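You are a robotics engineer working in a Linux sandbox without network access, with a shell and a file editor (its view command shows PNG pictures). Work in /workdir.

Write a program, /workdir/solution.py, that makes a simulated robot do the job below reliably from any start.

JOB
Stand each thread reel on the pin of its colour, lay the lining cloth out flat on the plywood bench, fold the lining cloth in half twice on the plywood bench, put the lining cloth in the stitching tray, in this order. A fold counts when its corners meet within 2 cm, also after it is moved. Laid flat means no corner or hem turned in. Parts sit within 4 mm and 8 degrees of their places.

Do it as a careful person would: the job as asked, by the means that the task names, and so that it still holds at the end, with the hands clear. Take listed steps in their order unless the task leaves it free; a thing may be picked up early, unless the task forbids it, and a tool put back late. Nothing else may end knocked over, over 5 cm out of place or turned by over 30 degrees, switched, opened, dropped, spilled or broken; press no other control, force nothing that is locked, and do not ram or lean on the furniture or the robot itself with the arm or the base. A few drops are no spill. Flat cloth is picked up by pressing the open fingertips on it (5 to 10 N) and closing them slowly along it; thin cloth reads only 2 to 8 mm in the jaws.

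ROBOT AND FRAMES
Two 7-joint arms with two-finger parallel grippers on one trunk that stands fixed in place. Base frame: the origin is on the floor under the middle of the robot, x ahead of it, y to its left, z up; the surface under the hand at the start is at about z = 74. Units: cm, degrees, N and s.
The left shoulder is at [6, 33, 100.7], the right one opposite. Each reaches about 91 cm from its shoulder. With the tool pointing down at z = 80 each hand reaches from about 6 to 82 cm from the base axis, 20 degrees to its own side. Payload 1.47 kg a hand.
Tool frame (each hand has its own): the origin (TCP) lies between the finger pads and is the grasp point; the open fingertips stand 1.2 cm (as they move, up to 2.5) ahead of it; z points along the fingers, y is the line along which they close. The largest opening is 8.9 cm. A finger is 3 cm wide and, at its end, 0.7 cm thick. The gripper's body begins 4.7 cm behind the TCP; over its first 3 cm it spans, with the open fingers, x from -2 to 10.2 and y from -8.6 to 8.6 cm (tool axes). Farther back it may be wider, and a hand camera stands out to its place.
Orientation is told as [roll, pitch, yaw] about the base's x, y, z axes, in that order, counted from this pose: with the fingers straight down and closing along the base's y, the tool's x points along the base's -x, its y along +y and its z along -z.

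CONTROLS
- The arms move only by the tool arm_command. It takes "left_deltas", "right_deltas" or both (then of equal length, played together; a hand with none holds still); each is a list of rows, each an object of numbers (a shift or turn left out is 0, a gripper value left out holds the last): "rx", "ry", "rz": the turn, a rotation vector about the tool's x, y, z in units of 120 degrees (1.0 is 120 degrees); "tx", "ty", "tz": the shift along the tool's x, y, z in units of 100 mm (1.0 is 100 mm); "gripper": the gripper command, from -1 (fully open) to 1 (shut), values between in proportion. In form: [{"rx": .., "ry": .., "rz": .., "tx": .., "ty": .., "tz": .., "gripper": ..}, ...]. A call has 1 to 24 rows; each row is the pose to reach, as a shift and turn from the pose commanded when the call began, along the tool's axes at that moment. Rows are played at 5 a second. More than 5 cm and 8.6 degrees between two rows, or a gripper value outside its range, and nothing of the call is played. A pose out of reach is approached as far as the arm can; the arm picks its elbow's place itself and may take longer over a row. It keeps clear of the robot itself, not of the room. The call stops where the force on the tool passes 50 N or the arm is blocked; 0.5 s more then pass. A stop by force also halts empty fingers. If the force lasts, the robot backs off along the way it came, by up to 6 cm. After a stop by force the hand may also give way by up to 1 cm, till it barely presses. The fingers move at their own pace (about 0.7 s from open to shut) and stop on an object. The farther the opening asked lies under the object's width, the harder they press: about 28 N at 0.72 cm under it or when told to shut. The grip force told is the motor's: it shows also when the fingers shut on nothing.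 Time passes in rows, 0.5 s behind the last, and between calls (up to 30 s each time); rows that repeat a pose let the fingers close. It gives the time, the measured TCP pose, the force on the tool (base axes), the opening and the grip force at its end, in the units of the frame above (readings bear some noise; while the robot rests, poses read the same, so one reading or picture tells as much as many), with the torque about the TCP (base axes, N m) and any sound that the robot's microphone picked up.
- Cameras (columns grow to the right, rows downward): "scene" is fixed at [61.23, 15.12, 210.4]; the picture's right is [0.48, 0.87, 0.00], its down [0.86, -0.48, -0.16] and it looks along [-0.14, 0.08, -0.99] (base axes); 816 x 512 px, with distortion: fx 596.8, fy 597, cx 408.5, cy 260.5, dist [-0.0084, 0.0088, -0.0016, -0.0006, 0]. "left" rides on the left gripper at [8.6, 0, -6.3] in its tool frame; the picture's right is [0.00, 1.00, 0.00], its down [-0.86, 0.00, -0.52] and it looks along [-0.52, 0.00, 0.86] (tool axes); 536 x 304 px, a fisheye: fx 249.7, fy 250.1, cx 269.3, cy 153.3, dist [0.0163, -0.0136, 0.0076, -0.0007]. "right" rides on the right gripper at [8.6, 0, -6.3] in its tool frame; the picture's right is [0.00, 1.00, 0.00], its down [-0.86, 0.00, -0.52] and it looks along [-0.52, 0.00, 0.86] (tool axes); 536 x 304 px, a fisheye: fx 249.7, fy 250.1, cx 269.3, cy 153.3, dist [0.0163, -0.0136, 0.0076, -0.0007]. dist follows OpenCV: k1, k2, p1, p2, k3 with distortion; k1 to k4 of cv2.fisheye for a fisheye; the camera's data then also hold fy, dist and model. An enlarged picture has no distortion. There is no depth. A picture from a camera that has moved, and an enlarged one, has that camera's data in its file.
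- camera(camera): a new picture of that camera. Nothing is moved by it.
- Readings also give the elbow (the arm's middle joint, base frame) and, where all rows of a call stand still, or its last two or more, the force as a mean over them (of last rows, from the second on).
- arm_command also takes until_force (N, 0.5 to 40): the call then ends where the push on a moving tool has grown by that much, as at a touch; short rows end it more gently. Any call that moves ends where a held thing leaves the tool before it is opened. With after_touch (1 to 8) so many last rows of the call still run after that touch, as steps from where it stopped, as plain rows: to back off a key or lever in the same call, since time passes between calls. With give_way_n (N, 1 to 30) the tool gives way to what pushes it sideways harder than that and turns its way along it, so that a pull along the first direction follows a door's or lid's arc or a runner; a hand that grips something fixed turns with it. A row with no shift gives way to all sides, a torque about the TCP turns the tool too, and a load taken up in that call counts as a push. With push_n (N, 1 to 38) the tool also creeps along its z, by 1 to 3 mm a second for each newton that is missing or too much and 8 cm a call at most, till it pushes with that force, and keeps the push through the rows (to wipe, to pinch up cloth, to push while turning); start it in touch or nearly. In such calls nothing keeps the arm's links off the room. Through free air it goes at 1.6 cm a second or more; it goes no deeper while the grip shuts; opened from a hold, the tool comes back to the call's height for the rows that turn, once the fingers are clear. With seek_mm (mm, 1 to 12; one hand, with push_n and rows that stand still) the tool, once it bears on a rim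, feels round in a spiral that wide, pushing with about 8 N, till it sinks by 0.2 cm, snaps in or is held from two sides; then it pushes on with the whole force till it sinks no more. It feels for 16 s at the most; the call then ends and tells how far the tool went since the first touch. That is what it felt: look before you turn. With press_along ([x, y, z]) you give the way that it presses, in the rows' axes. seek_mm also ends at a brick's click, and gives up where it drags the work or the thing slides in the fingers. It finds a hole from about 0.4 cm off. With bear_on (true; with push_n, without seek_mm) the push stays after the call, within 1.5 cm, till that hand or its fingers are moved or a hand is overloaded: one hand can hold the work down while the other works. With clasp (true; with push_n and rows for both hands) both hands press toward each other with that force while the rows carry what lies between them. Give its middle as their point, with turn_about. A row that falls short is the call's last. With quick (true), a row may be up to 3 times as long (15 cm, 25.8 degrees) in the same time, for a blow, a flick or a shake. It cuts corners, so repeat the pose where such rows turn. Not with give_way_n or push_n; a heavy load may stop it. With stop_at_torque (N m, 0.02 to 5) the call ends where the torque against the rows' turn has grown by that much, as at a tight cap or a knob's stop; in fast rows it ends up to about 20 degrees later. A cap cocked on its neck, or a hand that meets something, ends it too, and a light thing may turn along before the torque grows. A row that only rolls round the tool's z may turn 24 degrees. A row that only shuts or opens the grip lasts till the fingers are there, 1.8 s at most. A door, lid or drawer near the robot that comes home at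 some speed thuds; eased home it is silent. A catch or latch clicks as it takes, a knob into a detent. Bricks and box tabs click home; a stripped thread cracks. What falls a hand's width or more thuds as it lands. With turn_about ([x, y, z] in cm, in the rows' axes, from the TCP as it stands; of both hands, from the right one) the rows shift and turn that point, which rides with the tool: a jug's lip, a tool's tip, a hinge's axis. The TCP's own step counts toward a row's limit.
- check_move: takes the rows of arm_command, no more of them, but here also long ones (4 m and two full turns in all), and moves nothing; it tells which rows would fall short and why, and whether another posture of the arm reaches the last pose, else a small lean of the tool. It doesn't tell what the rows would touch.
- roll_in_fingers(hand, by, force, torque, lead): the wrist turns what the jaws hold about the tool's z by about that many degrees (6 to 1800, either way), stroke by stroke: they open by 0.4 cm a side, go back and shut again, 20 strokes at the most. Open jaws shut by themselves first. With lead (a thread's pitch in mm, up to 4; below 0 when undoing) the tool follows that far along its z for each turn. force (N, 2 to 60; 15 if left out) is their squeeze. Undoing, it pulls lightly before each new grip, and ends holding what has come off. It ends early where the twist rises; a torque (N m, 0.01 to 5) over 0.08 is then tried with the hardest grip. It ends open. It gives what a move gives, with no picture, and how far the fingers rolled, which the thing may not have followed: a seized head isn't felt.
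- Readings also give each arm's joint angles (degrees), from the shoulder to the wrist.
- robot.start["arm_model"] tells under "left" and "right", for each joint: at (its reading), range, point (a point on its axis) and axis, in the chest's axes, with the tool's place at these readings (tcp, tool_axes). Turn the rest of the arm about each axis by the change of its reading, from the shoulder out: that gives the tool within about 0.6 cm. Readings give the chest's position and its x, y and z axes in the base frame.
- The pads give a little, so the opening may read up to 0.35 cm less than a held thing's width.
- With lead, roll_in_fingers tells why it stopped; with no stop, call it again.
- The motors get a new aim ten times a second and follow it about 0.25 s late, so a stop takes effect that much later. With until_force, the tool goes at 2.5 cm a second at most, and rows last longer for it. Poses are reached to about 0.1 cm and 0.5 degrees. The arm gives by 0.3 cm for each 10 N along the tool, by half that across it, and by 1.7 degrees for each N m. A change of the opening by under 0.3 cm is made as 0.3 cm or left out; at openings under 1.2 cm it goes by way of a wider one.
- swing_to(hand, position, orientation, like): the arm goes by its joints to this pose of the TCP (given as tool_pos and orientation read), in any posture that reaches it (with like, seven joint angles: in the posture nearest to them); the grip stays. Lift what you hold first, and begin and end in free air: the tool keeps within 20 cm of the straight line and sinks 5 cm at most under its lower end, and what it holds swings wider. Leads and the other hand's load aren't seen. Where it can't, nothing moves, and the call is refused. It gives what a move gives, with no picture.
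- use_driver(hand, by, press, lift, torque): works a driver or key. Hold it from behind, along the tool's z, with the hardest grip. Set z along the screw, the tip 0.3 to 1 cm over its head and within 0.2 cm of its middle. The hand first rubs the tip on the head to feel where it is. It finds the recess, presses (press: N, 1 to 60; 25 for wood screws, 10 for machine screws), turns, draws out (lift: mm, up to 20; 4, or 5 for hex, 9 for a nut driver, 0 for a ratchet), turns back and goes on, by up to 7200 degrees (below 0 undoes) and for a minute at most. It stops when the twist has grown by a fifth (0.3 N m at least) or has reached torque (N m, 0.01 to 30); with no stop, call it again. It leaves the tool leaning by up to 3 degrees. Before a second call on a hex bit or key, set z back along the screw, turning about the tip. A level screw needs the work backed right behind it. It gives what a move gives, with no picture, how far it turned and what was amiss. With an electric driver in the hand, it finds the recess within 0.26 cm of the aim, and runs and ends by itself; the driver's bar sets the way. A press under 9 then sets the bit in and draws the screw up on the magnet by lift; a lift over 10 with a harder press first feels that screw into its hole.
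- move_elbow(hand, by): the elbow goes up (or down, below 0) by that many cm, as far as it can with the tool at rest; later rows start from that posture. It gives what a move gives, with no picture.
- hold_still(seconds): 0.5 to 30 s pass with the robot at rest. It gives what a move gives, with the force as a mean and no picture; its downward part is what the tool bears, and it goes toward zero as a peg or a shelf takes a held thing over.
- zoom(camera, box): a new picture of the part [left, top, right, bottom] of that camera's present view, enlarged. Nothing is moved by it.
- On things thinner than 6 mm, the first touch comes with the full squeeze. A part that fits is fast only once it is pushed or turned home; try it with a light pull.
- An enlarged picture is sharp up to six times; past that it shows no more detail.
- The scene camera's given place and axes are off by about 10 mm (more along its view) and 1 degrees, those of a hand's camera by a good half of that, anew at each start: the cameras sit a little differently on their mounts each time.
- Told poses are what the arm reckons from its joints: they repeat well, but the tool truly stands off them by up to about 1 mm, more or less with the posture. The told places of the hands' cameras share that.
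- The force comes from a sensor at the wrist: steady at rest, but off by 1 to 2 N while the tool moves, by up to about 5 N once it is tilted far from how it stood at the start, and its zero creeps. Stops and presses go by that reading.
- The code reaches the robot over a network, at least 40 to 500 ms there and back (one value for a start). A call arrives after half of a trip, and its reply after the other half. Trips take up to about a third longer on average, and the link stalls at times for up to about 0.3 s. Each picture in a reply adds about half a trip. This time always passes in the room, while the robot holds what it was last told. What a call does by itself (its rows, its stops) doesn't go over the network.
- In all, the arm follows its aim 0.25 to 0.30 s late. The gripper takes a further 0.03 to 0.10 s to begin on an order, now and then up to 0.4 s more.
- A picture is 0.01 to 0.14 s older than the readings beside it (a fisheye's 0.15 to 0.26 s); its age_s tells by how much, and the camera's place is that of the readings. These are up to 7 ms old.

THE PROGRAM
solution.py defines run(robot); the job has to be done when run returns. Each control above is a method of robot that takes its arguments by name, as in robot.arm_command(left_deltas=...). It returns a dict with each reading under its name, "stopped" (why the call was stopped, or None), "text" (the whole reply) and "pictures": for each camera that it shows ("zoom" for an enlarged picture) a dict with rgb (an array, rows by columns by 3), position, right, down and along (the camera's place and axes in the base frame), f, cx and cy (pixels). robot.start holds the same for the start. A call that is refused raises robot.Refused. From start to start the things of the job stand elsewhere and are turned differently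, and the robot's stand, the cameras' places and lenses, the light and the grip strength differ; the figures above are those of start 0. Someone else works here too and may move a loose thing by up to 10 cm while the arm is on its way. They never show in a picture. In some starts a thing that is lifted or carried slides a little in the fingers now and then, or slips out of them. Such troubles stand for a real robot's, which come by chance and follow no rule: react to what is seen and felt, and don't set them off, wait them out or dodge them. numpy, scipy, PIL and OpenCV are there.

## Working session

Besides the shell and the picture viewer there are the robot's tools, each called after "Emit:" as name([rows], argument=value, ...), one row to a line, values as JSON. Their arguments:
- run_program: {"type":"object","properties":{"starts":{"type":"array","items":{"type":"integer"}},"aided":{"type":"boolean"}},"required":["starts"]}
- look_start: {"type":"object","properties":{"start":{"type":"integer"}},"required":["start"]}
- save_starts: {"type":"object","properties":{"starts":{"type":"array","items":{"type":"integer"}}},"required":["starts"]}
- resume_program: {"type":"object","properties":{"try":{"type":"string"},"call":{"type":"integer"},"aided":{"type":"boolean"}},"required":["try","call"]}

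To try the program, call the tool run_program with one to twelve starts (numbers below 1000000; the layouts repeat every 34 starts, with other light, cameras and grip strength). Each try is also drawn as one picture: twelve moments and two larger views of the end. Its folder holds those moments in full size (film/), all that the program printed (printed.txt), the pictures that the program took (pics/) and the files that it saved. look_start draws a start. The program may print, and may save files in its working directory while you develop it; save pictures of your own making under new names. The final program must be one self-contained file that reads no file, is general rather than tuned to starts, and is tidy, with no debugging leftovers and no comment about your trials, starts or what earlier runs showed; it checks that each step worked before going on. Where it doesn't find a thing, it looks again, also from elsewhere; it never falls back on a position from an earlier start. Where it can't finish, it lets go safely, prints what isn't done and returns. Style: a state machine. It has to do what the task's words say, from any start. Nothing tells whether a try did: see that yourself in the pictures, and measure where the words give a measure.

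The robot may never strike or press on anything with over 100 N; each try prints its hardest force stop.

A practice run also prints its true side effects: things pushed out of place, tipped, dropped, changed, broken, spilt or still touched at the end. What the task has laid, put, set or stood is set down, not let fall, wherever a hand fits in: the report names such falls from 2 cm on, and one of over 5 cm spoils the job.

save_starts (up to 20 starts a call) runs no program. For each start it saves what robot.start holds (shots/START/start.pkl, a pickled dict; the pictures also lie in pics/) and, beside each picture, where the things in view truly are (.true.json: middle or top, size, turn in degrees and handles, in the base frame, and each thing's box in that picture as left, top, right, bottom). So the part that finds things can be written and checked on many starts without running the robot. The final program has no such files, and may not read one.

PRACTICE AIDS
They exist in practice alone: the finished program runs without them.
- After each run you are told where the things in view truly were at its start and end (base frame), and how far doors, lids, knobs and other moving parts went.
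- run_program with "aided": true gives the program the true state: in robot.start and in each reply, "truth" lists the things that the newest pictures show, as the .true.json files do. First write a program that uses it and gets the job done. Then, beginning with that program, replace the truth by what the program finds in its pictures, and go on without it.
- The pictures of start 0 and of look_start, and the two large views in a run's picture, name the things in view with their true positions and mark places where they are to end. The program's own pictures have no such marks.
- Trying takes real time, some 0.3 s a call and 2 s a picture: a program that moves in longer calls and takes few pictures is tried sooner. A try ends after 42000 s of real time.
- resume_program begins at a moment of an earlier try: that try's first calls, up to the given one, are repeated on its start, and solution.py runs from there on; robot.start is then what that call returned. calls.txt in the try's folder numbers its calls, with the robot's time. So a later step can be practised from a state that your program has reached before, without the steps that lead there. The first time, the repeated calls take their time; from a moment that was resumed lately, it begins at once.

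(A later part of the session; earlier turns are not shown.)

```bash
cd /workdir && for f in exp/dbg.py exp/quick.py exp/x6.py exp/y1.py exp/y8.py exp/y9.py exp/res.py; do echo "#### $f"; cat $f | cut -c1-220; done
```

```text
#### exp/dbg.py


import time as _time, json as _json, traceback as _tb
np.set_printoptions(precision=2,suppress=True,linewidth=200)
_t0=_time.time()
_log=open('log.txt','w')
_n=[0]
LIMIT=[3300,900]
class _Watchdog(BaseException): pass
_states=[0]; _cloth=[0]
def log(*a): print(*a,file=_log,flush=True)
def truth(b,name): return [t for t in b.readings.get('truth',[]) if t['name']==name]
def cloth_truth(b):
    c=truth(b,'lining cloth')
    return c[0] if c else None
_jl=open('joints.jsonl','w')
_call=Body.call
def _logged(self,control,**a):
    if _time.time()-_t0>LIMIT[0] or _n[0]>LIMIT[1]:
        log('WATCHDOG'); raise _Watchdog()
    _n[0]+=1; before={h:self.joints(h) for h in HANDS}
    try: r=_call(self,control,**a)
    except self.robot.Refused as e:
        log(f'  #{_n[0]} REFUSED',e); raise
    _jl.write(_json.dumps({'n':_n[0],'control':control,'args':a,**{k:v for k,v in r.items() if k not in('pictures',)}})+'\n'); _jl.flush()
    if control in('camera','zoom'):
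        log(f"  #{_n[0]} {control} {a['camera']}")
        for p in r['pictures'].values(): p['n']=_n[0]
        return r
    s=f"  #{_n[0]} [{r.get('time_s',0):.1f}s real {_time.time()-_t0:.0f} cpu {_time.process_time():.0f}] {control[:5]} { {k:v for k,v in a.items() if isinstance(v,(int,float))} or ''}"
    for h in HANDS:
        if h+'_deltas' in a or a.get('hand')==h:
            p=self.pose(h); s+=f" {h[0].upper()} {p.pos} h{p.heading:.0f} l{np.round(p.lean)} w{self.opening(h)} F{self.force(h)} T{np.round(np.array(r[h+'_wrist_torque'])@p.axes,2)}"
            if 'like' in a: s+=f" dq {np.abs(self.joints(h)-before[h]).max():.0f} off {np.abs(self.joints(h)-a['like']).max():.1f}"
    log(s)
    ex=[l for l in r['text'].split('\n') if not l.startswith(('left_','right_','chest','time_s','left joints','right joints','taken','stops so far','hardest'))]
    if ex: log('       ',' '.join(ex)[:260])
    c=cloth_truth(self)
    if c and _cloth[0] and control=='arm_command': log('      C',' '.join(','.join(map(str,p)) for p in c['own_corners']),c['lies_open'],c['top_z'])
    return r
Body.call=_logged
_enter=Job.enter
def _entered(self,state):
    _states[0]+=1
    if _states[0]>600 or _time.time()-_t0>LIMIT[0]:
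        log('WATCHDOG'); raise _Watchdog()
    log('STATE',state.__name__,*([self.colour,self.hand,self.tilt,self.spot] if 'reel' in state.__name__ else []))
    try: nxt=_enter(self,state)
    except (Setback,self.body.robot.Refused) as e:
        log('SETBACK',e); raise
    except Exception:
        log('CRASH',_tb.format_exc()); raise
    if state.__name__=='begin_cloth': _cloth[0]=1
    if state.__name__=='look_at_cloth':
        o=self.cloth; c=cloth_truth(self.body)
        log(f'  LOOK #{_n[0]} area {o.area:.0f} sides {o.sides} uneven {o.unevenness:.1f} folds {self.folds} closed {np.round(self.closed,1).tolist()} stuck {self.tries["stuck"]}',c and (c['lies_open'],c['own_corners']))
    if state.__name__ in('survey','begin_cloth'):
        p=self.place
        for c in p.cameras.values(): log('CAM',c.name,c.error)
        log('PLACE',p.corner,p.tray,p.board,p.standing)
        _json.dump({'cams':{c.name:[c.error.tolist(),c.wood.tolist()] for c in p.cameras.values()},'corner':p.corner.tolist(),'tray':[*p.tray.centre,p.tray.yaw],'board':p.board and [*p.board.centre,p.board.yaw]},open('ca
    if state.__name__=='find_reel': log('  LYING',self.lying,self.place.standing.get(self.colour))
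    if self.body.readings.get('truth') and 'reel' in state.__name__ and state.__name__ not in('choose_reel','plan_reel'):
        log('  TRUTH',[(*t['centre'],t['tilt']) for t in truth(self.body,'thread reel')])
    return nxt
Job.enter=_entered
_pinch=Job.pinch
def _pinched(self,grips):
    _pinch(self,grips)
    for h,(p,t) in grips.items(): log(f'  PINCH {h} spot {p.spot} in {bearing(p.sweep):.0f} layers {p.layers} ridge {p.step is None} open {p.opening} F {p.force} h{t.heading:.0f} lean {np.round(t.lean)} -> w {self.body.o
Job.pinch=_pinched
_stroke=Job.stroke
def _stroked(self,grips,start):
    for h,(p,t) in grips.items(): log(f'  SPREAD {h} spot {p.spot} in {bearing(p.sweep):.0f} open {p.opening:.1f} F {p.force} h{t.heading:.0f} lean {np.round(t.lean)} from {start}')
    _stroke(self,grips,start)
Job.stroke=_stroked
_letgo=Job.let_cloth_go
def _letgone(self,grips):
    w=getattr(self,'way_laid',None)
    log(f'  LETGO pleated {self.pleated} stroked {all(p.step is not None for p,_ in grips.values())} wanted_away {self.away}',w and f'width {w[1]:.1f} away {w[2]} drag {w[3]} yaw {w[0].yaw}',*[f'{h} {p.spot} h{t.heading:
    _letgo(self,grips)
Job.let_cloth_go=_letgone
_run=run
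def run(robot):
    try: _run(robot)
    except _Watchdog: print('WATCHDOG')
#### exp/quick.py

# practice only: stand the loose reels aside instead of pinning them
def _choose(self):
    p=self.place
    for c in COLOURS:
        if self.tries[c]<8 and (c not in p.standing or p.standing[c][1]<p.board.centre[1]-5):
            self.colour=c; self.tries[c]+=1
            if c not in p.standing: return self.find_reel
            for tilt in GRIP_TILTS:
                if not self.reel_route('left',p.standing[c],tilt,REEL_OPENING): continue
                for x in (52,58,46,64,40):
                    s=at([x,p.board.centre[1]+10],79.6)
                    if min(length(s[:2]-t[:2]) for t in p.standing.values())>5 and self.reel_route('left',s,tilt,REEL_OPENING):
                        self.hand,self.tilt,self.spot='left',tilt,s; return self.take_reel
            return self.choose_reel
    return self.begin_cloth
_choose.__name__='choose_reel'
Job.choose_reel=_choose
#### exp/x6.py

LIMIT[:]=[3900,3000]
_rng=np.random.default_rng()
_c=lambda *a:a[_rng.integers(len(a))]
_lifts=[0]
def draw():
    c=_c; dr=lambda:c((4.,0.),(8.,0.),(4.,5.))
    mp=c((1.75,4.),(1.75,2.6),(3.2,3.),(1.1,3.))
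    P.update(opening=(5.,8.7),force=(10.,c(10.,16.)),drag=(dr(),dr()),inset=(2.,2.3),tilt=(0,c(7,18)),sweep=c(False,True),carry=c(2,2,1),carrydepth=c(2.5,3.5),carrystep=c(.3,.5),
             rim=c(True,False),laydrag=c((5.,0.),(6.,4.)),ridge=c(True,True,True,False),margin=mp[0],pleat=mp[1],ridgeinset=c(.9,1.5),topple=c(True,True,False),flat=1.1 if _lifts[0]<4 else 2.2)
    log('PARAM',P)
draw()
_look=Job.look_at_cloth
def _look2(self):
    n=_look(self)
    if n is None: log('DONE'); self.closed,self.smoothed,n=[],0,self.lift_cloth
    if n==self.lift_cloth: _lifts[0]+=1
    if self.folds==1: _lifts[0]=0
    draw()
    return n
_look2.__name__='look_at_cloth'
Job.look_at_cloth=_look2
MOST_SECONDS=9000
#### exp/y1.py

Q=dict(d=4.4,out=1.5,step=0.17,force=20.,inset=(2.2,2.2),beyond=-3.7,lean=0.0,high=11.,zrel=0.6,wrel=2.2)
def over_routes(self,corners,k):
    p,q=[corners[k],corners[k-3]],[corners[k-1],corners[k-2]]
    along=unit(p[1]-p[0]); inward=across(along); plans=[]
    for hands in (HANDS,HANDS[::-1]):
        options={}
        for hand,a,b,s,inset in zip(hands,p,q,(1,-1),Q['inset']):
            spot=a+s*inset*along+Q['d']*inward
            goal=b+s*inset*unit(q[1]-q[0])+Q['beyond']*inward
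            def onward(pinch,turn,hand=hand,goal=goal):
                arm=self.body.arm[hand]; run=goal-pinch.spot; L=length(run); u=unit(run); H=Q['high']
                for tilt in (0,12,-12,24,-24):
                    end=turn.leaning(tilt*way(turn.heading)).leaning(-Q['lean']*u)
                    mid=turn.blend(end,.5)
                    yield abs(tilt),[turn.touching(at(pinch.spot+.5*u,BENCH_Z+2.5)),
                        arm.reaching(at(pinch.spot+.8*H*u,BENCH_Z+H),mid.heading,mid.lean),
                        arm.reaching(at(goal-1.4*H*u,BENCH_Z+H),mid.heading,mid.lean),
                        end.touching(at(goal-2.5*u,BENCH_Z+2.2)),end.touching(at(goal,BENCH_Z+Q['zrel'])),
                        end.touching(at(goal,BENCH_Z+Q['zrel']),Q['wrel']).at_height(TRAVEL_Z)]
            pinch=Pinch(spot,inward,Q['d']+Q['out'],Q['force'],step=Q['step'])
            options[hand]=self.pinch_options(hand,[pinch],-s*along,onward,0)
        plans.append(self.cloth_routes(options))
    return min(filter(None,plans),key=total_price,default=[])
def snap(j,hands=HANDS):
    for h in hands: j.body.call('zoom',camera=h,box=[148,70,388,304])
def spread(j):
    c=CT(j); return max(length(a-b) for a in c for b in c)
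def over(j,pics=True):
    c=j.cloth.corners; sides=j.cloth.sides; k0=int(np.argmin(sides[:2]+sides[2:]))
    plans=[over_routes(j,c,k) for k in (k0,k0+2)]
    routes=min(filter(None,plans),key=total_price); body=j.body
    j.approach(routes); grips={r.hand:r.note for r in routes}
    j.pinch(grips)
    if pics: snap(j)
    up,hi1,hi2,low,down,clear=({r.hand:r.keys[k] for r in routes} for k in range(2,8))
    body.move({**up,'speed':6.},hi1,hi2,low,{**down,'speed':5.},speed=12.)
    if pics: snap(j)
    body.move({'open':dict.fromkeys(HANDS,Q['wrel']),'wait':.4},{**{h:p.raised(4.) for h,p in down.items()},'speed':5.})
    if pics: snap(j)
    body.move(clear); j.holding={}
    j.cloth=j.place.cloth_outline(); o=j.cloth
    log('RESULT',f'spread {spread(j):.1f} area {o.area:.0f} sides {o.sides} uneven {o.unevenness:.1f}',CT(j).tolist())
    print('RESULT',f'spread {spread(j):.1f} area {o.area:.0f} sides {o.sides} uneven {o.unevenness:.1f}',CT(j).tolist())
def experiment(name,j):
    j.cloth=j.place.cloth_outline(); log('corners',j.cloth.corners.tolist(),CT(j).tolist())
    over(j)
#### exp/y8.py

K=dict(d=6.5,out=1.5,step=.25,force=20.,zrel=.7,wrel=5.0,lean=30.,low=4.,high=10.,last=4.5,lead=3.0)
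def out(*a): log(*a); print(*a)
def rel(j):
    c=CT(j); return (c-[*c[:,:2].mean(0),74]).round(1).tolist()
def drag_routes(self,corners,closed,hand,quarter):
    tray=self.place.tray
    middles=(np.roll(corners,-1,0)+corners)/2; k=int(np.argmax(middles@closed[-1])); inward=across(unit(corners[k-3]-corners[k])); span=length(middles[k-2]-middles[k])
    back=way(tray.yaw+90*quarter); half=TRAY_BAY_HALF[quarter%2]; rim=tray.place(TRAY_BAY)+(half+.5)*back
    end=tray.place(TRAY_BAY)-(half-K['d']-min(K['lead'],2*half-span-2.5))*back
    def onward(pinch,turn):
        arm=self.body.arm[hand]; a,b=pinch.spot,rim+6*back; L=length(b-a)/3
        t=np.linspace(0,1,6)[1:,None]; C=[a,a-L*inward,b+L*back,b]
        pts=(1-t)**3*C[0]+3*t*(1-t)**2*C[1]+3*t*t*(1-t)*C[2]+t**3*C[3]; tan=(1-t)**2*(C[1]-C[0])+2*t*(1-t)*(C[2]-C[1])+t*t*(C[3]-C[2])
        def pose(p,z,w,lean=K['lean'],opening=0.):
            t=turn.turned(wrap(bearing(w)-bearing(-inward)),turn.pos).leaning(lean*unit(w))
            return t.touching(at(p+opening/2*unit(w)*math.cos(math.radians(lean)),z),opening)
        keys=[pose(a-.5*inward,BENCH_Z+2.5,-inward,K['lean']/2)]+[pose(p,BENCH_Z+z,w) for p,w,z in zip(pts,tan,(K['low'],K['low'],K['low'],(K['low']+K['high'])/2,K['high']))]
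        keys+=[pose(rim-4*back,BENCH_Z+K['high'],-back),pose(end+3*back,TRAY_FLOOR_Z+K['last']+.5,-back),pose(end-.5*back,TRAY_FLOOR_Z+K['last'],-back),pose(end,TRAY_FLOOR_Z+K['zrel'],-back),
               pose(end,TRAY_FLOOR_Z+K['zrel'],-back,opening=K['wrel'])]
        yield 0.,keys+[keys[-1].at_height(TRAVEL_Z)]
    return self.cloth_routes({hand:self.pinch_options(hand,[Pinch(middles[k]+K['d']*inward,inward,K['d']+K['out'],K['force'],step=K['step'])],np.array([1.,0]),onward)})
def plan_carry2(self,corners,closed,flip=0):
    plans=[]
    for hand in HANDS:
        for quarter in (0,2,3):
            sw=abs(wrap(self.place.tray.yaw+90*quarter-bearing(-closed[-1])))
            r=sw<80 and drag_routes(self,corners,closed,hand,quarter)
            if r: plans.append((total_price(r)+sw,quarter,0,r))
    return sorted(plans,key=lambda p:p[0])
def drag(j,closed):
    body=j.body; C0=CT(j)
    plans=plan_carry2(j,j.cloth.corners,closed); out('plans',[(round(p[0]),p[1],p[3][0].hand) for p in plans])
    route,=plans[0][3]; hand=route.hand; j.approach([route]); j.pinch({hand:route.note}); out('pinched',body.opening(hand),(CT(j)-C0).round(1).tolist())
    L=[{hand:k} for k in route.keys[2:]]
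    def see(name): body.call('camera',camera=hand); out(name,body.opening(hand),rel(j))
    body.move({**L[0],'speed':6.},*L[1:6],speed=10.); see('before rim')
    body.move(L[6],speed=10.); see('over rim')
    body.move(*L[7:9],speed=8.); see('in')
    body.move(L[9],speed=5.); see('down')
    a,b=route.keys[11:13]
    body.check(body.play({hand:[(a.blend(b,t),K['wrel']*t) for t in (*np.linspace(.25,1,5),1,1)]})); see('open')
    body.move({hand:b.raised(5.),'speed':5.},L[11]); j.holding={}
    o=j.cloth=j.place.cloth_outline()
    out('CARRIED',f'spread {spread(j):.1f} area {o.area:.0f} sides {o.sides} uneven {o.unevenness:.1f} in {j.place.in_tray(o.rim)}',rel(j))
def experiment(name,j):
    j.cloth=j.place.cloth_outline(); out(rel(j))
    drag(j,[np.array([-1.,0.]),np.array([0.,-1.])])
#### exp/y9.py

F=dict(d=5.8,out=1.5,step=0.17,force=20.,short=.7,lean=30.,high=10.,zrel=.7,wrel=4.)
def mid_routes(self,corners,k,hand):
    middles=(np.roll(corners,-1,0)+corners)/2; inward=across(unit(corners[k-3]-corners[k])); far=across(unit(corners[k-2]-corners[k-1]))
    goal=middles[k-2]-(F['d']-F['short'])*far; swing=wrap(bearing(far)-bearing(inward))
    def onward(pinch,turn):
        u=unit(goal-pinch.spot); H=F['high']; end=turn.turned(-swing*-1,turn.pos).leaning(-F['lean']*u); mid=turn.blend(end,.5)
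        keys=[turn.touching(at(pinch.spot+.5*u,BENCH_Z+2.5)),mid.touching(at(pinch.spot+.8*H*u,BENCH_Z+H)),end.touching(at(goal-1.2*H*u,BENCH_Z+H)),
              end.touching(at(goal-2.*u,BENCH_Z+3.)),end.touching(at(goal,BENCH_Z+F['zrel'])),end.touching(at(goal,BENCH_Z+F['zrel']),F['wrel'])]
        yield 0.,keys+[keys[-1].at_height(TRAVEL_Z)]
    return self.cloth_routes({hand:self.pinch_options(hand,[Pinch(middles[k]+F['d']*inward,inward,F['d']+F['out'],F['force'],step=F['step'])],np.array([1.,0]),onward)})
def mid_fold(j,**kw):
    F.update(kw); c=j.cloth.corners; sides=j.cloth.sides; k0=int(np.argmin(sides[:2]+sides[2:])); body=j.body
    k=min((k0,k0+2),key=lambda k:c[k,1]+c[k-3,1]); C0=CT(j)
    route,=min(filter(None,[mid_routes(j,c,k,h) for h in HANDS]),key=total_price); hand=route.hand
    j.approach([route]); j.pinch({hand:route.note}); snap(j,[hand]); out('pinched',hand,body.opening(hand),(CT(j)-C0).round(1).tolist())
    L=[{hand:k} for k in route.keys[2:]]
    def see(name): body.call('camera',camera=hand); out(name,body.opening(hand),rel(j))
    body.move({**L[0],'speed':6.},*L[1:3],speed=12.); see('high')
    body.move(L[3],{**L[4],'speed':5.},speed=10.); see('down')
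    a,b=route.keys[6:8]
    body.check(body.play({hand:[(a.blend(b,t),F['wrel']*t) for t in (*np.linspace(.3,1,4),1,1)]})); see('open')
    body.move({hand:b.raised(5.),'speed':5.},L[6]); j.holding={}
    o=j.cloth=j.place.cloth_outline()
    out('FOLDED',f'spread {spread(j):.1f} area {o.area:.0f} sides {o.sides} uneven {o.unevenness:.1f}',rel(j))
def experiment(name,j):
    j.cloth=j.place.cloth_outline(); out(CT(j).tolist())
    mid_fold(j,d=4.4,lean=0.,wrel=3.)
#### exp/res.py

MOMENTS={'016_8:125': {'cams': {'scene': [[-0.2796653536281678, -0.02658687127817979, -0.6764875397878453, 0.1894450585404217, -1.0290486880307765, 0.48000257081216346, -0.2563107991632571], [4.949528694152832, 0.1512308
class _Proxy:
    def __init__(s,r,start): s._r,s.start=r,start
    def __getattr__(s,k): return getattr(s._r,k)
def resumed(robot):
    st=dict(robot.start); st.update(robot.hold_still(seconds=.5)); pics={}
    for c in('left','right','scene'):
        r=robot.camera(camera=c); pics[c]=r['pictures'][c]
    st['pictures']=pics; st['truth']=r.get('truth',[])
    name=min(MOMENTS,key=lambda k:abs(MOMENTS[k]['t']+2-st['time_s'])); M=MOMENTS[name]; log('MOMENT',name,st['time_s'])
    global find_bench,_t0
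    _t0=_time.time()
    fb=find_bench; find_bench=lambda v:np.array(M['corner'])
    j=Job(_Proxy(robot,st)); p=j.place; find_bench=fb
    for c,(e,w) in M['cams'].items(): p.cameras[c].error=np.array(e); p.cameras[c].wood=np.array(w,np.float32)
    p.doubt=0.; p.tray=Frame(np.array(M['tray'][:2]),M['tray'][2]); p.board=M['board'] and Frame(np.array(M['board'][:2]),M['board'][2])
    for t in truth(j.body,'stitching tray'):
        if 'centre' in t and length(np.array(t['centre'][:2])-p.tray.centre)>1.5: log('TRAY MOVED',t)
    for c,t in zip(COLOURS,truth(j.body,'thread reel')):
        if t['centre'][2]>78.5: p.seated=set(COLOURS)
        else: p.standing[c]=np.array(t['centre'])+[0,0,2.8]
    _json.dump({k:v for k,v in M.items() if k!='t'},open('calib.json','w'))
    j.begin_cloth(); _cloth[0]=1
    return name,j
def CT(j): return np.array(cloth_truth(j.body)['own_corners'])
def run(robot):
    try: experiment(*resumed(robot))
    except _Watchdog: print('WATCHDOG')
    except Exception: log('CRASH',_tb.format_exc()); print(_tb.format_exc()[-600:])
```

```bash
cd /workdir && ls runs | sed 's/_start.*//' | uniq -c | tr '\n' ' '; ls dev; cat dev/sq.py dev/looks.py dev/mz.py | cut -c1-240; nproc; free -g | head -2
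```

```text
      1 003       3 004       6 005      12 006      12 007      12 008      12 009      12 010      12 011       1 012       1 013      12 014      12 015      12 016       1 017       1 018       1 019       1 020       1 021       1 022       1 023       1 024       1 025       1 026       1 027       1 028       1 029       1 030       1 031 acc.py
c1.py
c2.py
c3.py
common.py
cs.py
d2.py
diag.py
dry.py
dry3.py
dry4.py
dry5.py
dry6.py
e15.py
e2.py
ed.py
ev.py
f1.py
fr.py
hc.py
hg.py
ikfit.py
ins.py
lay.py
lib.py
looks.py
ly.py
mkres.py
mock.py
mockc.py
mockd.py
mockl.py
mont.py
moved.py
mp.py
mz.py
ns.py
ov.py
par.sh
pics.py
pk.py
rack.py
recal.py
rl.py
room.py
s1.py
s2.py
s3.py
seat.py
seq.py
sl.py
slide.py
sp.py
sq.py
st.py
t1.py
tab.py
tips.py
tops_data.py
tops_stat.py
tops_test.py
tr.py
tri.py
trp.py
two.py
why.py
zs.py
"""one line per run: the sequence of cloth events"""
from ev import *
for r in runs(sys.argv[1]):
    if sys.argv[2:] and r.split('start')[-1] not in sys.argv[2:]: continue
    s=r[4:]+': '
    for e in events(r):
        T=''.join(e['lines'])
        if e['name']=='look_at' and 'area' in e:
            s+=f"{e['area']}"+(f"u{e['u']}" if e['area']>1400 or e['f']!='None' else '')+(f"[f{e['f']}#{e['nl']}]" if e['f']!='None' else '')+' '+('DONE ' if 'DONE' in T else '')
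        elif e['name']=='lay':
            m=re.search(r'pleated (\w+) stroked (\w+) wanted_away (\w+).*away (\w+) drag \((.*?),',T)
            if m: s+=('R' if m[1]=='True' else 'T' if m[2]=='True' else 'E')+('a' if m[4]=='True' else '!' if m[3]=='True' else '')+('1' if T.count('] h')<2 and ' left [' not in T.split('LETGO')[1].split('\n')[0] or ' right [' not in T.spli
        elif e['name']=='smooth': s+='s '
        elif e['name'] in('fold','carry'): s+=e['name'].upper()[0]+'('+','.join(str(p[4]) for p in pinches(e))+') '
        if 'SETBACK' in T: s+='X '
    print(s)
"""montage of the outline pictures: looks.py NNN starts... [min=area]"""
from lib import *
from PIL import Image
args=[a for a in sys.argv[2:] if '=' not in a]; kw=dict(a.split('=') for a in sys.argv[2:] if '=' in a)
S=int(kw.get('size',330)); C=int(kw.get('cols',6)); ims=[]
for d in sorted(glob.glob(f'/workdir/runs/{sys.argv[1]}_start*'),key=lambda d:int(d.split('start')[-1])):
    run=os.path.basename(d); st=run.split('start')[-1]
    if args and st not in args: continue
    V=None; cnt=-1
    for l in open(d+'/log.txt'):
        m=re.match(r'  LOOK #(\d+) area (\d+).*uneven ([\d.]+) folds (\w+)',l)
        if not m: continue
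        cnt+=1
        if 'nth' in kw and str(cnt) not in kw['nth'].split(','): continue
        if 'f' in kw and m.group(4)[0] not in kw['f'] and int(m.group(2))<int(kw.get('min',9999)): continue
        V=V or run_views(run); n=max(k for k in V.ns if k<=int(m.group(1)) and V.J[k]['control']=='zoom'); v=V[n]
        g=Grid((15,-70),(105,70),.5); P=g.points(74.2); P=P[largest_patch(cloth_share(v.tones_at(P))>.5)][:,:2]
        c=(P.min(0)+P.max(0))/2; h=(P.max(0)-P.min(0)).max()/2+3
        g=Grid(c-h,c+h,2*h/S); px=np.nan_to_num(v.pixels(g.points(74.2)),nan=-5).astype(np.float32)
        im=cv2.remap(v.rgb,px,None,cv2.INTER_LINEAR)[:S,:S].copy()
        for t in V.J[n].get('truth',[]):
            if t['name']=='lining cloth':
                for p in t['own_corners']: cv2.circle(im,tuple(((np.array(p[:2])-g.low)/g.cell).astype(int)[::-1].tolist()),3,(0,255,255),1)
        im=np.ascontiguousarray(im[::-1,::-1]); cv2.putText(im,f'{st}#{n} f{m.group(4)[0]} u{m.group(3)}',(3,14),0,.5,(0,0,255),1); ims.append(im)
ims=ims[int(kw.get('skip',0)):][:int(kw.get('n',30))]
while len(ims)%C: ims.append(ims[0]*0)
Image.fromarray(np.vstack([np.hstack(ims[i:i+C]) for i in range(0,len(ims),C)])).save('/workdir/tmp/a.png'); print(len(ims))
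"""mz.py [run] [cols=3] [h=400] [pick=] : montage of a resumed run's own pictures but for whole scenes and the first outline"""
import sys,glob,os,cv2,numpy as np
kw=dict(a.split('=') for a in sys.argv[1:] if '=' in a); ar=[a for a in sys.argv[1:] if '=' not in a]
runs=[r for a in ar for r in sorted(glob.glob(f'/workdir/runs/{a}*'))] or [sorted(glob.glob('/workdir/runs/*'))[-1]]
W=int(kw.get('w',500)); H=int(kw.get('h',330)); ims=[]
for d in runs:
    fs=sorted(glob.glob(d+'/pics/*.png'),key=lambda f:int(os.path.basename(f).split('_')[0]))
    s=[i for i in range(len(fs)-2) if [f.split('_')[-1] for f in fs[i:i+3]]==['left.png','right.png','scene.png']]
    fs=[f for f in fs[(s[0]+int(kw.get('skip',5)) if s else 0):] if 'scene' not in f or 'all' in kw]
    if 'pick' in kw: fs=[fs[int(i)] for i in kw['pick'].split(',') if -len(fs)<=int(i)<len(fs)]
    for f in fs:
        im=cv2.imread(f); s=min(W/im.shape[1],H/im.shape[0]); im=cv2.resize(im,None,fx=s,fy=s,interpolation=cv2.INTER_AREA)
        c=np.zeros((H,W,3),np.uint8); c[:im.shape[0],:im.shape[1]]=im[:H,:W]; cv2.putText(c,os.path.basename(d)[:3]+':'+os.path.basename(f)[:3],(3,14),0,.5,(0,255,255),1); ims.append(c)
C=int(kw.get('cols',min(3,len(ims))))
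while len(ims)%C: ims.append(ims[0]*0)
cv2.imwrite('/workdir/tmp/a.png',np.vstack([np.hstack(ims[i:i+C]) for i in range(0,len(ims),C)])); print(len(ims))
2
               total        used        free      shared  buff/cache   available
Mem:               3           0           3           0           0           3
```

```bash
cd /workdir/dev && python sq.py 016 | cut -c1-700 | head -40
```

```text
start1: 387 E 1074 X 1039 Ra 644 E 1309 Ra 1275 X 1245 R 1017 E1 769 E 1364 X 1326 Ra 1563u1.2[f0#220] F(0.18,0.18) 805u0.4[f1#235] F(1.41,0.3) 791u1.3[f1#246] F(0.41,0.33) 404u2.2[f2#258] C(0.3) 408u2.1[f2#270] DONE E 280 E 752 T 792 T 866 T 1165 X R 591 E 632 E 658 T 638 T 749 
start2: 380 T 1394 X 1356 R 1494u2.7 s 1533u1.2 s 1534u1.2 T 1563u1.4[f0#133] F() X 1565u1.3[f0#146] F() X 1566u1.2[f0#159] F(0.18,0.18) 814u0.5[f1#171] F(1.48,0.7) 730 E1 473 E 712 E 1377 X Ra 606 E 741 E 1540u1.8[f0#273] F(0.18,0.22) 805u1.2[f1#286] F(0.33,0.3) 417u2.6[f2#299] C(0.18) 539 T 790 E 842 E 1324 R 1550u1.3[f0#371] F(0.18,0.18) 817u0.5[f1#383] F(0.37,0.33) 420u1.3[f2#397] C(0.33) 396u0.6[f2#409] DONE E 614 
start3: 465 X E1 656 T 1119 X 1084 T 1233 X 1188 X 1134 R 1198 X 1202 Ea 1491u0.9 s 1607u0.5[f0#207] F(0.2,0.24) 830u0.9[f1#219] F(0.29,0.59) 433 E 550 E 828 E 1402u3.4 Ta 1552u2.0[f0#295] F(0.2,0.2) 807u1.3[f1#307] F(0.33,0.29) 422u2.5[f2#321] C(0.29) 490 E 676 T 955 E 1494u2.4 s 1586u1.3 s 1173 Ra 1301 T 1400 R 475 T 732 
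start4: 427 T 1350 Ta 1503u1.1 s 1600u1.1[f0#93] F(0.19,0.19) 790u0.8[f1#106] F(0.29,1.41) 746 E 1592u0.9[f0#134] F(0.19,0.19) 815u0.8[f1#148] F(0.32,0.29) 415u0.7[f2#162] C(1.31) 476 E 1008 Ta 1241 E 1523u0.8 s 1562u2.1 s 1508u2.8 X 1445u2.8 s 1443u3.3 R 1576u1.5[f0#285] F(0.19,0.19) 798u1.1[f1#299] F(1.28,1.28) 724 T1 526 E 730 E 912 T 859 T 749 E 1598u2.1[f0#403] F(0.19,0.19) 812u1.0[f1#415] F(0.32,0.29) 420u1.7[f2#429] C(0.32,0.19) 474 
start8: 375 E 1357 Ra 1532u3.8 s 1538u2.4 T 1485u0.4 s 1612u0.6[f0#113] F(0.21,0.21) 822u0.5[f1#125] F(0.27,0.27) 778 E 824 T 738 E 794 E 766 E 1440u0.9 s 1526u4.8 Ta 1540u1.0 s 1525u0.7 R 1330 Ta 1352 X 1350 E 1527u0.7 s 1544u0.4[f0#332] F(0.21,0.21) 856u1.7[f1#344] F(0.45,0.24) 772 T 787 T 766 E1 528 T 541 E 1194 X X X X 1248 E 1289 
start9: 414 T 882 E 1463u2.0 s 1474u2.4 s 1492u1.1 s 1491u1.1 X 1469u1.9 s 1484u1.8 s 1456u1.4 X 1450u1.7 s 1453u1.6 Ta 1555u1.0[f0#204] F(0.2,0.2) 806u0.6[f1#218] F(0.53,0.64) 395u3.0[f2#230] C(0.55,0.48) 394u2.4[f2#243] DONE E 238 T 309 E 922 T 1413u0.8 s 1428u2.5 s 1453u2.5 s 1522u1.5 R 1596u0.7[f0#357] F(0.2,0.15) 801u1.3[f1#369] F(0.64,0.33) 415u0.9[f2#383] C(0.2) 298 E 350 E 645 
start10: 428 E 1525u1.6 s 1557u0.9 s 1531u0.9 Ra 1598u0.7[f0#100] F(0.19,0.19) 810u0.8[f1#112] F(0.31,0.68) 424u2.5[f2#127] C(0.19) 462 E 456 T 454 E 548 T 1242 T 1240 X 1240 T 1410u1.8 s 1487u2.0 s 1497u2.0[f0#279] F(0.19,0.19) 815 T1 423 T 1144 T 1115 X 1183 R 1342 Ta 1330 X 1298 X 1227 E1 521 E 
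start13: 429 T 1561u2.9 s 1575u0.3[f0#76] F(0.2,0.2) 812u0.8[f1#90] F(0.35,0.29) 409u2.0[f2#104] C(0.2,0.33) 457 X E1 679 E 777 T 775 E 1402u2.2 X 1383 X 1369 Ta 1555u2.0[f0#228] F(0.2,0.2) 806u0.8[f1#243] F(0.33,0.68) 417u1.6[f2#257] C(0.2) 395 E 420 E 774 E 1161 T 1515u2.3 s 1485u1.9 R1 547 E 1064 X 889 E 1069 X 1053 Ta 1068 T 1506u2.6 s 1270 E1 520 
start16: 399 T 1558u2.9 s 1601u1.2 s 1594u1.1 X 1546u1.2 s 1588u1.2 s 1590u1.1 X 1535u1.7 s 1602u1.3 s 1613u1.3 s 1614u1.3 Ta 1615u1.1[f0#213] F(0.19,0.19) 821u0.5[f1#225] F(0.32,0.29) 393u1.7[f2#239] C(0.19) 361u2.8[f2#251] DONE E 302 E 641 E 1213 T 1263 X 1235 T 1552u2.8 s 1579u0.9[f0#356] F(0.19,0.19) 821u0.5[f1#370] F(0.29,0.32) 427u0.9[f2#383] C(0.19) 484 E 679 T 394 T 492 E 635 E 646 E 1363 
start17: 380 E 790 E 1328 R 1331 X 1336 X 1319 X 1280 T 1523u1.1[f0#151] F(0.67,0.18) 805u0.5[f1#165] F(0.3,0.22) 767 E 781 E 792 E 392 E 825 E 1093 X 1081 T 1310 T 1377 Ta 1573u0.9[f0#322] F(0.18,0.18) 807u0.3[f1#335] F(0.59,0.37) 395u0.6[f2#348] C(0.44,1.37) 433u1.4[f2#362] DONE T 353 E 520 E 597 E 1275 Ra 1382 
start20: 429 E 1558u2.6 s 1601u0.4[f0#80] F(0.21,0.21) 822u0.4[f1#92] F(0.31,0.31) 425u1.0[f2#106] C(0.21) 358 E 803 E 794 E 843 E 1513u2.5 s 1518u1.6 X 1493u1.2 s 1500u1.8 X R1 1121 E 420 E 1083 X 1044 T 1247 Ra 1428u2.0 s 1318 X 1318 X 1297 X 1247 X 1252 R 1273 R 1380 X 1364 X 1341 Ea 1503u0.5 s 1507u0.6 X 1495u1.1 s 1492u0.9 X 1473u0.9 s 1503u0.8 s 1500u1.1 
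start22: 340 E 1428u1.9 s 1439u2.5 s 1466u2.3 s 1491u3.0 X 1479u3.5 s 1494u3.1 s 1509u3.4 s 1478u3.8 X 1465u4.1 R 1233 X 1176 R 1348 X 1134 T 1448u1.2 s 1520u1.7 s 1542u1.8[f0#285] F(0.2,0.2) 822u1.7[f1#299] F(0.32,0.28) 436 E 466 E 826 E 1326 R 1586u0.4[f0#371] F(0.2,0.2) 810u0.4[f1#383] F(1.48,0.36) 754 E 787 E 1611u1.0[f0#424] F(0.2,0.2) 810u0.3[f1#436] F(0.28,0.28) 418u1.2[f2#450] C(0.2) 468 T 852 
```

```bash
cd /workdir/dev && python looks.py 016 nth=1 cols=4 size=400
```

```text
12
```

View /workdir/tmp/a.png

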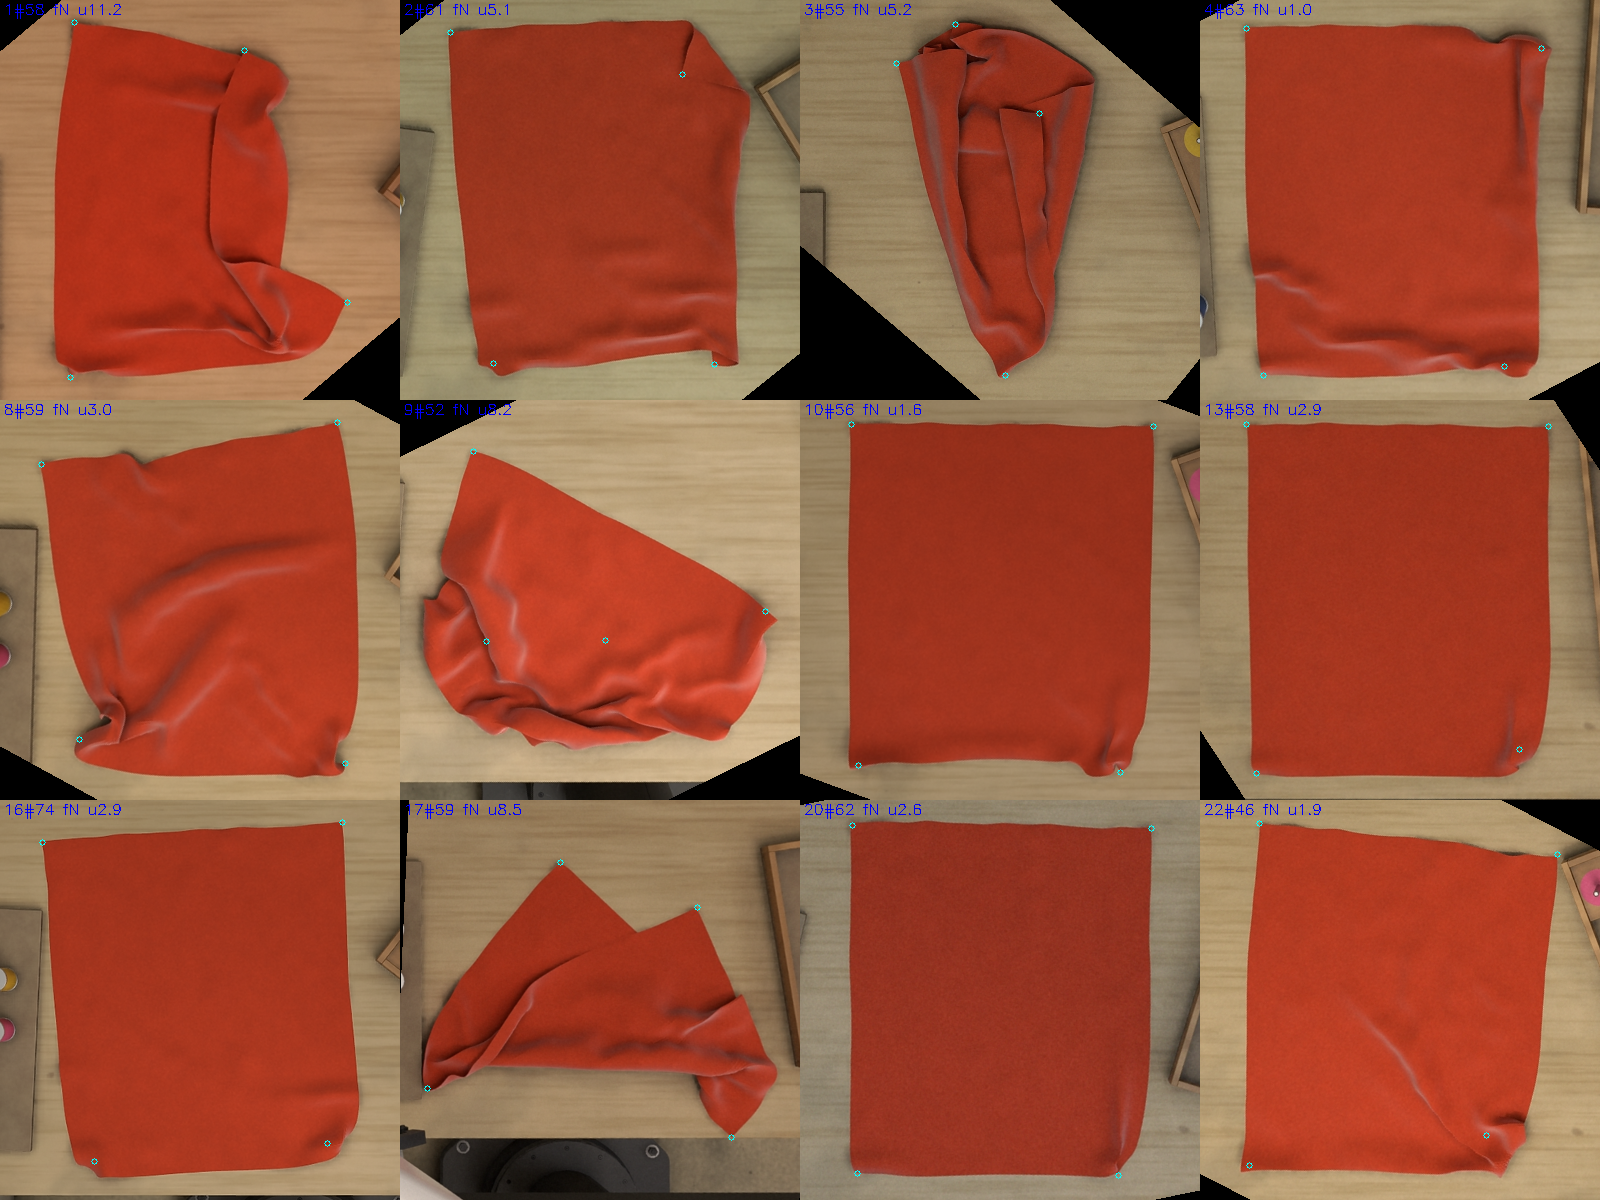

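```bash
cd /workdir/dev && cat lib.py | cut -c1-200; cat dry6.py ev.py fr.py | cut -c1-260; cat ../src/d_view.py | sed -n 1,143p
```

```text
import glob,sys,os,time,re
from common import *
from mont import montage
for _f in sorted(glob.glob('/workdir/src/*.py')): exec(compile(open(_f).read(),_f,'exec'))
np.set_printoptions(precision=2,suppress=True,linewidth=170)
def calls(run): return {j['n']:j for j in map(json.loads,open(f'/workdir/runs/{run}/joints.jsonl'))}
def run_views(run):
    """call number -> View, with that run's calibration"""
    D=f'/workdir/runs/{run}'; J=calls(run); cal=json.load(open(D+'/calib.json')) if os.path.exists(D+'/calib.json') else None
    cams={c:Camera(c,loadpic(f'{D}/pics/000_{c}.png')) for c in('scene','left','right')}
    if cal:
        for c in cams: cams[c].error=np.array((cal['cams'][c][0]+[0])[:7])
    fs=sorted((f for f in glob.glob(D+'/pics/*.png') if not os.path.basename(f).startswith('000')),key=lambda f:int(os.path.basename(f).split('_')[0]))
    ns=[n for n,j in J.items() if j['control'] in('camera','zoom')][:len(fs)]
    class L(dict):
        def __missing__(s,n):
            v=View(cams[n],loadpic(f'{D}/pics/000_{n}.png')) if isinstance(n,str) else View(cams[J[n]['args']['camera']],loadpic(fs[ns.index(n)])); s[n]=v
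            prev=[j for k,j in J.items() if not isinstance(n,str) and k<n and 'left_width' in j]
            if prev:
                for h in HANDS:
                    c,r=Arm(h,[0,0,100.7]).balls(np.array([prev[-1][h+'_joint angles']]),prev[-1][h+'_width']); v.balls+=list(zip(c[0],r))
            return v
    V=L(); V.ns=ns; V.J=J; V.cams=cams; V.cal=cal; return V
from why import *
for n,C,cl in ((20,[[34.2,28.6],[33.9,9.6],[55.9,9.6],[55.9,28.4]],[[-1,0],[0,-1]]),):
    m,j,p,_=dry_job(n,.4); park(p); j.cloth=outline(np.array(C)); c=j.cloth.corners; explain(j); print(p.tray,c)
    for flip in (0,):
        t=time.process_time(); R=G['plan_carry2'](j,c,np.array(cl,float),flip)
        print(n,flip,f'{time.process_time()-t:.1f}s')
        for pr,q,sk,rs in R: print('  ',round(pr),q,sk,[(r.hand,r.keys[1].pos.round(),round(r.keys[1].heading),np.round(r.keys[1].lean),r.keys[-2].pos.round(),np.round(r.keys[-2].lean)) for r in rs])
"""events of a run's cloth stage"""
import re,glob,sys,json,ast,numpy as np
np.set_printoptions(precision=1,suppress=True,linewidth=200)
def events(run):
    """list of states: dict(name, lines, C0, C1, P, t, look)"""
    out=[];C=None;P=None;t=0;n=0;cur=None
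    for l in open(f'/workdir/runs/{run}/log.txt'):
        m=re.match(r'  #(\d+)(?: \[([\d.]+)s)?',l)
        if m: n=int(m.group(1)); t=float(m.group(2) or t)
        if l.startswith('PARAM'): P=ast.literal_eval(l[6:])
        elif l.startswith('STATE'): cur=dict(name=l.split()[1].replace('_cloth',''),lines=[],Cs=[],C0=C,P=P,t=t,n=n,run=run); out.append(cur)
        elif l.startswith('      C '):
            C=np.array([[float(x) for x in p.split(',')] for p in l.split()[1:5]]); cur['Cs'].append((n,t,C))
        elif l.startswith('  LOOK'):
            m=re.search(r'area (\d+).*uneven ([\d.]+) folds (\w+)',l); cur.update(area=int(m.group(1)),u=float(m.group(2)),f=m.group(3),nl=n)
            k=re.search(r'\(([\d.]+), (\[\[.*\]\])\)',l)
            if k: C=np.array(ast.literal_eval(k.group(2))); cur['open']=float(k.group(1))
        if cur is not None: cur['lines'].append(l); cur['C1']=C
    return out
def runs(N): return [d.split('/')[-1] for d in sorted(glob.glob(f'/workdir/runs/{N}_start*'),key=lambda d:int(d.split('start')[-1]))]
def pinches(e):
    return [(m.group(1),np.array(m.group(2).split(),float),float(m.group(3)),m.group(4)=='True',float(m.group(5))) for l in e['lines'] for m in [re.match(r'  PINCH (\w+) spot \[(.*?)\] in (-?\d+).*ridge (\w+).* w ([\d.]+)',l)] if m]
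"""fold and carry results by the true corners"""
from ev import *
import itertools
def pairs(C):
    d=lambda a,b:np.linalg.norm(C[a]-C[b])
    return min([(d(0,1),d(2,3)),(d(1,2),d(3,0))],key=sum)
def spread(C): return max(np.linalg.norm(a-b) for a,b in itertools.combinations(C,2))
for kind in (0,1,2):
  print('---',kind)
  for r in runs(sys.argv[1]):
    E=events(r)
    for i,e in enumerate(E[:-1]):
        if e['name'] in('fold','carry') and E[i-1].get('f')==str(kind) and 'area' in E[i+1] and pinches(e):
            n=E[i+1]; P=e['P']; C0,C1=E[i-1]['C1'],n['C1']; w=[p[4] for p in pinches(e)]
            if kind==0: print(r[9:],e['n'],'u0',E[i-1]['u'],E[i-1]['area'],'z',(C0[:,2]-74).round(1),P['drag'][0],'->',np.round(pairs(C1),1),'z',(C1[:,2]-74).round(1),n['area'],n['u'])
            if kind==1:
                lean=[m for l in e['lines'] for m in re.findall(r'PINCH.*lean (\[.*?\])',l)]
                print(r[9:],e['n'],np.round(pairs(C0),1),'sw' if P['sweep'] else 'ev',P['force'][1],P['tilt'][1],P['drag'][1],w,'->',round(spread(C1),1) if n['area']<600 else 'letgo '+str(np.round(pairs(C1),1)),n['area'],n['u'])
            if kind==2: print(r[9:],e['n'],round(spread(C0),1),P['carrydepth'],P['carrystep'],P['rim'],w,'->',round(spread(C1),1),n['area'],n['u'],n['f'],(C1[:,2]-74).round(1))


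# ---------------------------------------------------------------- cameras

def tones(rgb):
    """Logarithmic lightness, redness and blueness: a colour cast only shifts them."""
    red, green, blue = np.moveaxis(np.log(np.asarray(rgb, np.float32) + 8.0), -1, 0)
    return np.stack([(red + green + blue) / 3, red - green, blue - green], -1)


class Camera:
    """What is learnt of a camera: the errors of its mount and lens, and the tone in which it sees the bench."""

    def __init__(self, name, picture):
        self.name = name
        self.error = np.zeros(7)  # shift in cm, turn in degrees, focal length in per cent
        self.doubt = np.array([1.0, 1.0, 2.0, 1.0, 1.0, 1.0, 1.0]) * (1.0 if name == "scene" else 0.6)
        self.wood = np.zeros(3, np.float32)
        seen = View(self, picture).tones_at(Grid((28.0, -25.0), (95.0, 45.0), 1.0).points(BENCH_Z))
        seen = seen[(seen[..., 1] < 0.5) & (seen[..., 0] > np.nanpercentile(seen[..., 0], 40))]
        self.wood = np.median(seen, 0)


class Grid:
    """Square cells over a part of the plan; rows run along x and columns along y."""

    def __init__(self, low, high, cell):
        self.low, self.cell = np.asarray(low, float)[:2], cell
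        self.shape = tuple(np.ceil((np.asarray(high)[:2] - self.low) / cell).astype(int))

    def place(self, cells):
        return self.low + np.asarray(cells) * self.cell

    def points(self, z):
        return at(self.place(np.moveaxis(np.indices(self.shape), 0, -1)), z)

    def read(self, values, xy):
        cells = np.moveaxis((np.asarray(xy)[..., :2] - self.low) / self.cell, -1, 0)
        found = ndimage.map_coordinates(values, cells.reshape(2, -1), order=1, mode="nearest")
        return found.reshape(cells.shape[1:])


class View:
    """A picture with its camera's geometry, and balls that cover the arms as they then stood."""

    def __init__(self, camera, picture, balls=()):
        self.camera, self.picture, self.balls = camera, picture, list(balls)
        self.rgb = np.ascontiguousarray(picture["rgb"])
        self.size = np.array(self.rgb.shape[1::-1])
        self.focal = np.array([picture["f"], picture.get("fy", picture["f"])])
        self.middle = np.array([picture["cx"], picture["cy"]])
        self.told_axes = np.column_stack([picture["right"], picture["down"], picture["along"]])

    @property
    def position(self):
        return self.picture["position"] + self.told_axes @ self.camera.error[:3]

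    @property
    def axes(self):
        return self.told_axes @ turning(self.camera.error[3:6])

    def pixels(self, points, anywhere=False):
        """Where points show in the picture; NaN for those outside it."""
        x, y, z = np.moveaxis((np.asarray(points, float) - self.position) @ self.axes, -1, 0)
        radius = np.hypot(x, y) + 1e-9
        angle = np.arctan2(radius, z)
        model = self.picture.get("model")
        if model == "fisheye":
            scale = angle * np.polyval([*self.picture["dist"][3::-1], 1.0], angle ** 2) / radius
            x, y = x * scale, y * scale
        else:
            x, y = x / np.maximum(z, 1e-3), y / np.maximum(z, 1e-3)
            if model:
                k1, k2, p1, p2, k3 = self.picture["dist"]
                r2 = x * x + y * y
                scale = np.polyval([k3, k2, k1, 1.0], r2) + 2 * (p1 * y + p2 * x)
                x, y = x * scale + p2 * r2, y * scale + p1 * r2
        pixels = np.stack([x, y], -1) * self.focal * (1 + self.camera.error[6] / 100) + self.middle
        shown = (angle < 1.05) & ((pixels >= 0) & (pixels <= self.size - 1)).all(-1)
        return np.where(shown[..., None] | anywhere, pixels, np.nan)

    def tones_at(self, points):
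        """The tones seen toward points, counted from the bench's; NaN outside the picture."""
        pixels = self.pixels(points).astype(np.float32)
        lookup = np.nan_to_num(pixels).reshape(-1, pixels.shape[-2], 2)
        rgb = cv2.remap(self.rgb, lookup, None, cv2.INTER_LINEAR).reshape(*pixels.shape[:-1], 3)
        return tones(rgb) - self.camera.wood + 0 * pixels[..., :1]

    def hidden(self, points, more_balls=()):
        """Which points lie behind the arms, or behind more balls."""
        rays = unit(np.asarray(points, float) - self.position).astype(np.float32)
        behind = np.zeros(rays.shape[:-1], bool)
        for middle, radius in self.balls + list(more_balls):
            distance = length(middle - self.position)
            if distance > 2.5 * radius:
                behind |= rays @ unit(middle - self.position).astype(np.float32) > math.cos(radius / distance)
        return behind

    def slant(self, point):
        """How far a point's line of sight runs sideways for each cm of height."""
        return length((self.position - point)[:2]) / (self.position[2] - point[2])

    def slid(self, points, z):
        """Points moved along their lines of sight to a height."""
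        rays = np.asarray(points, float) - self.position
        return self.position + rays * ((z - self.position[2]) / rays[..., 2])[..., None]


def ring_mean(values, inner, outer, cell):
    reach = math.ceil(outer / cell)
    radius = np.hypot(*np.mgrid[-reach:reach + 1, -reach:reach + 1]) * cell
    kernel = ((radius >= inner) & (radius <= outer)).astype(np.float32)
    return cv2.filter2D(np.asarray(values, np.float32), -1, kernel / kernel.sum())


def peaks(score, least, apart):
    """The cells where a score tops its surroundings, best first."""
    cells = np.argwhere((score > least) & (score == ndimage.maximum_filter(score, apart)))
    return cells[np.argsort(-score[tuple(cells.T)])]


def fit_circle(view, centre, radius):
    """Fits the rim of an evenly coloured level disc near a point of its plane. Returns its middle,
    its radius and the share of the rim that is seen."""
    z, middle, rays = centre[2], np.array(centre[:2]), spokes(64)
    for span in (0.3 * radius, 0.18 * radius):
        radii = radius + np.linspace(-span, span, 41)
        seen = view.tones_at(at(middle + rays[:, None] * radii[:, None], z))
        change = length(ndimage.gaussian_filter1d(seen * [1.0, 2.0, 2.0], 2.0, axis=1, order=1, mode="nearest"))
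        shown = np.isfinite(change).all(1)
        if shown.sum() < 32:
            return np.array(centre), radius, 0.0
        change = change[shown]
        near = np.abs(np.arange(41) - change.argmax(1)[:, None]) <= 8
        weights = np.maximum(change - 0.6 * change.max(1, keepdims=True), 1e-9) * near
        rim = middle + rays[shown] * (weights @ radii / weights.sum(1))[:, None]
        for tolerance in (0.3, 0.2, 0.1, 0.06, 0.05, 0.05):
            misses = length(rim - middle) - radius
            trust = 1 / (1 + (misses / tolerance) ** 2)
            slopes = np.column_stack([unit(rim - middle), np.ones(len(rim))])
            step = np.linalg.lstsq(slopes * trust[:, None], misses * trust, rcond=None)[0]
            middle, radius = middle + step[:2], radius + step[2]
    return at(middle, z), radius, np.sum(np.abs(misses) < 0.1) / len(rays)
```

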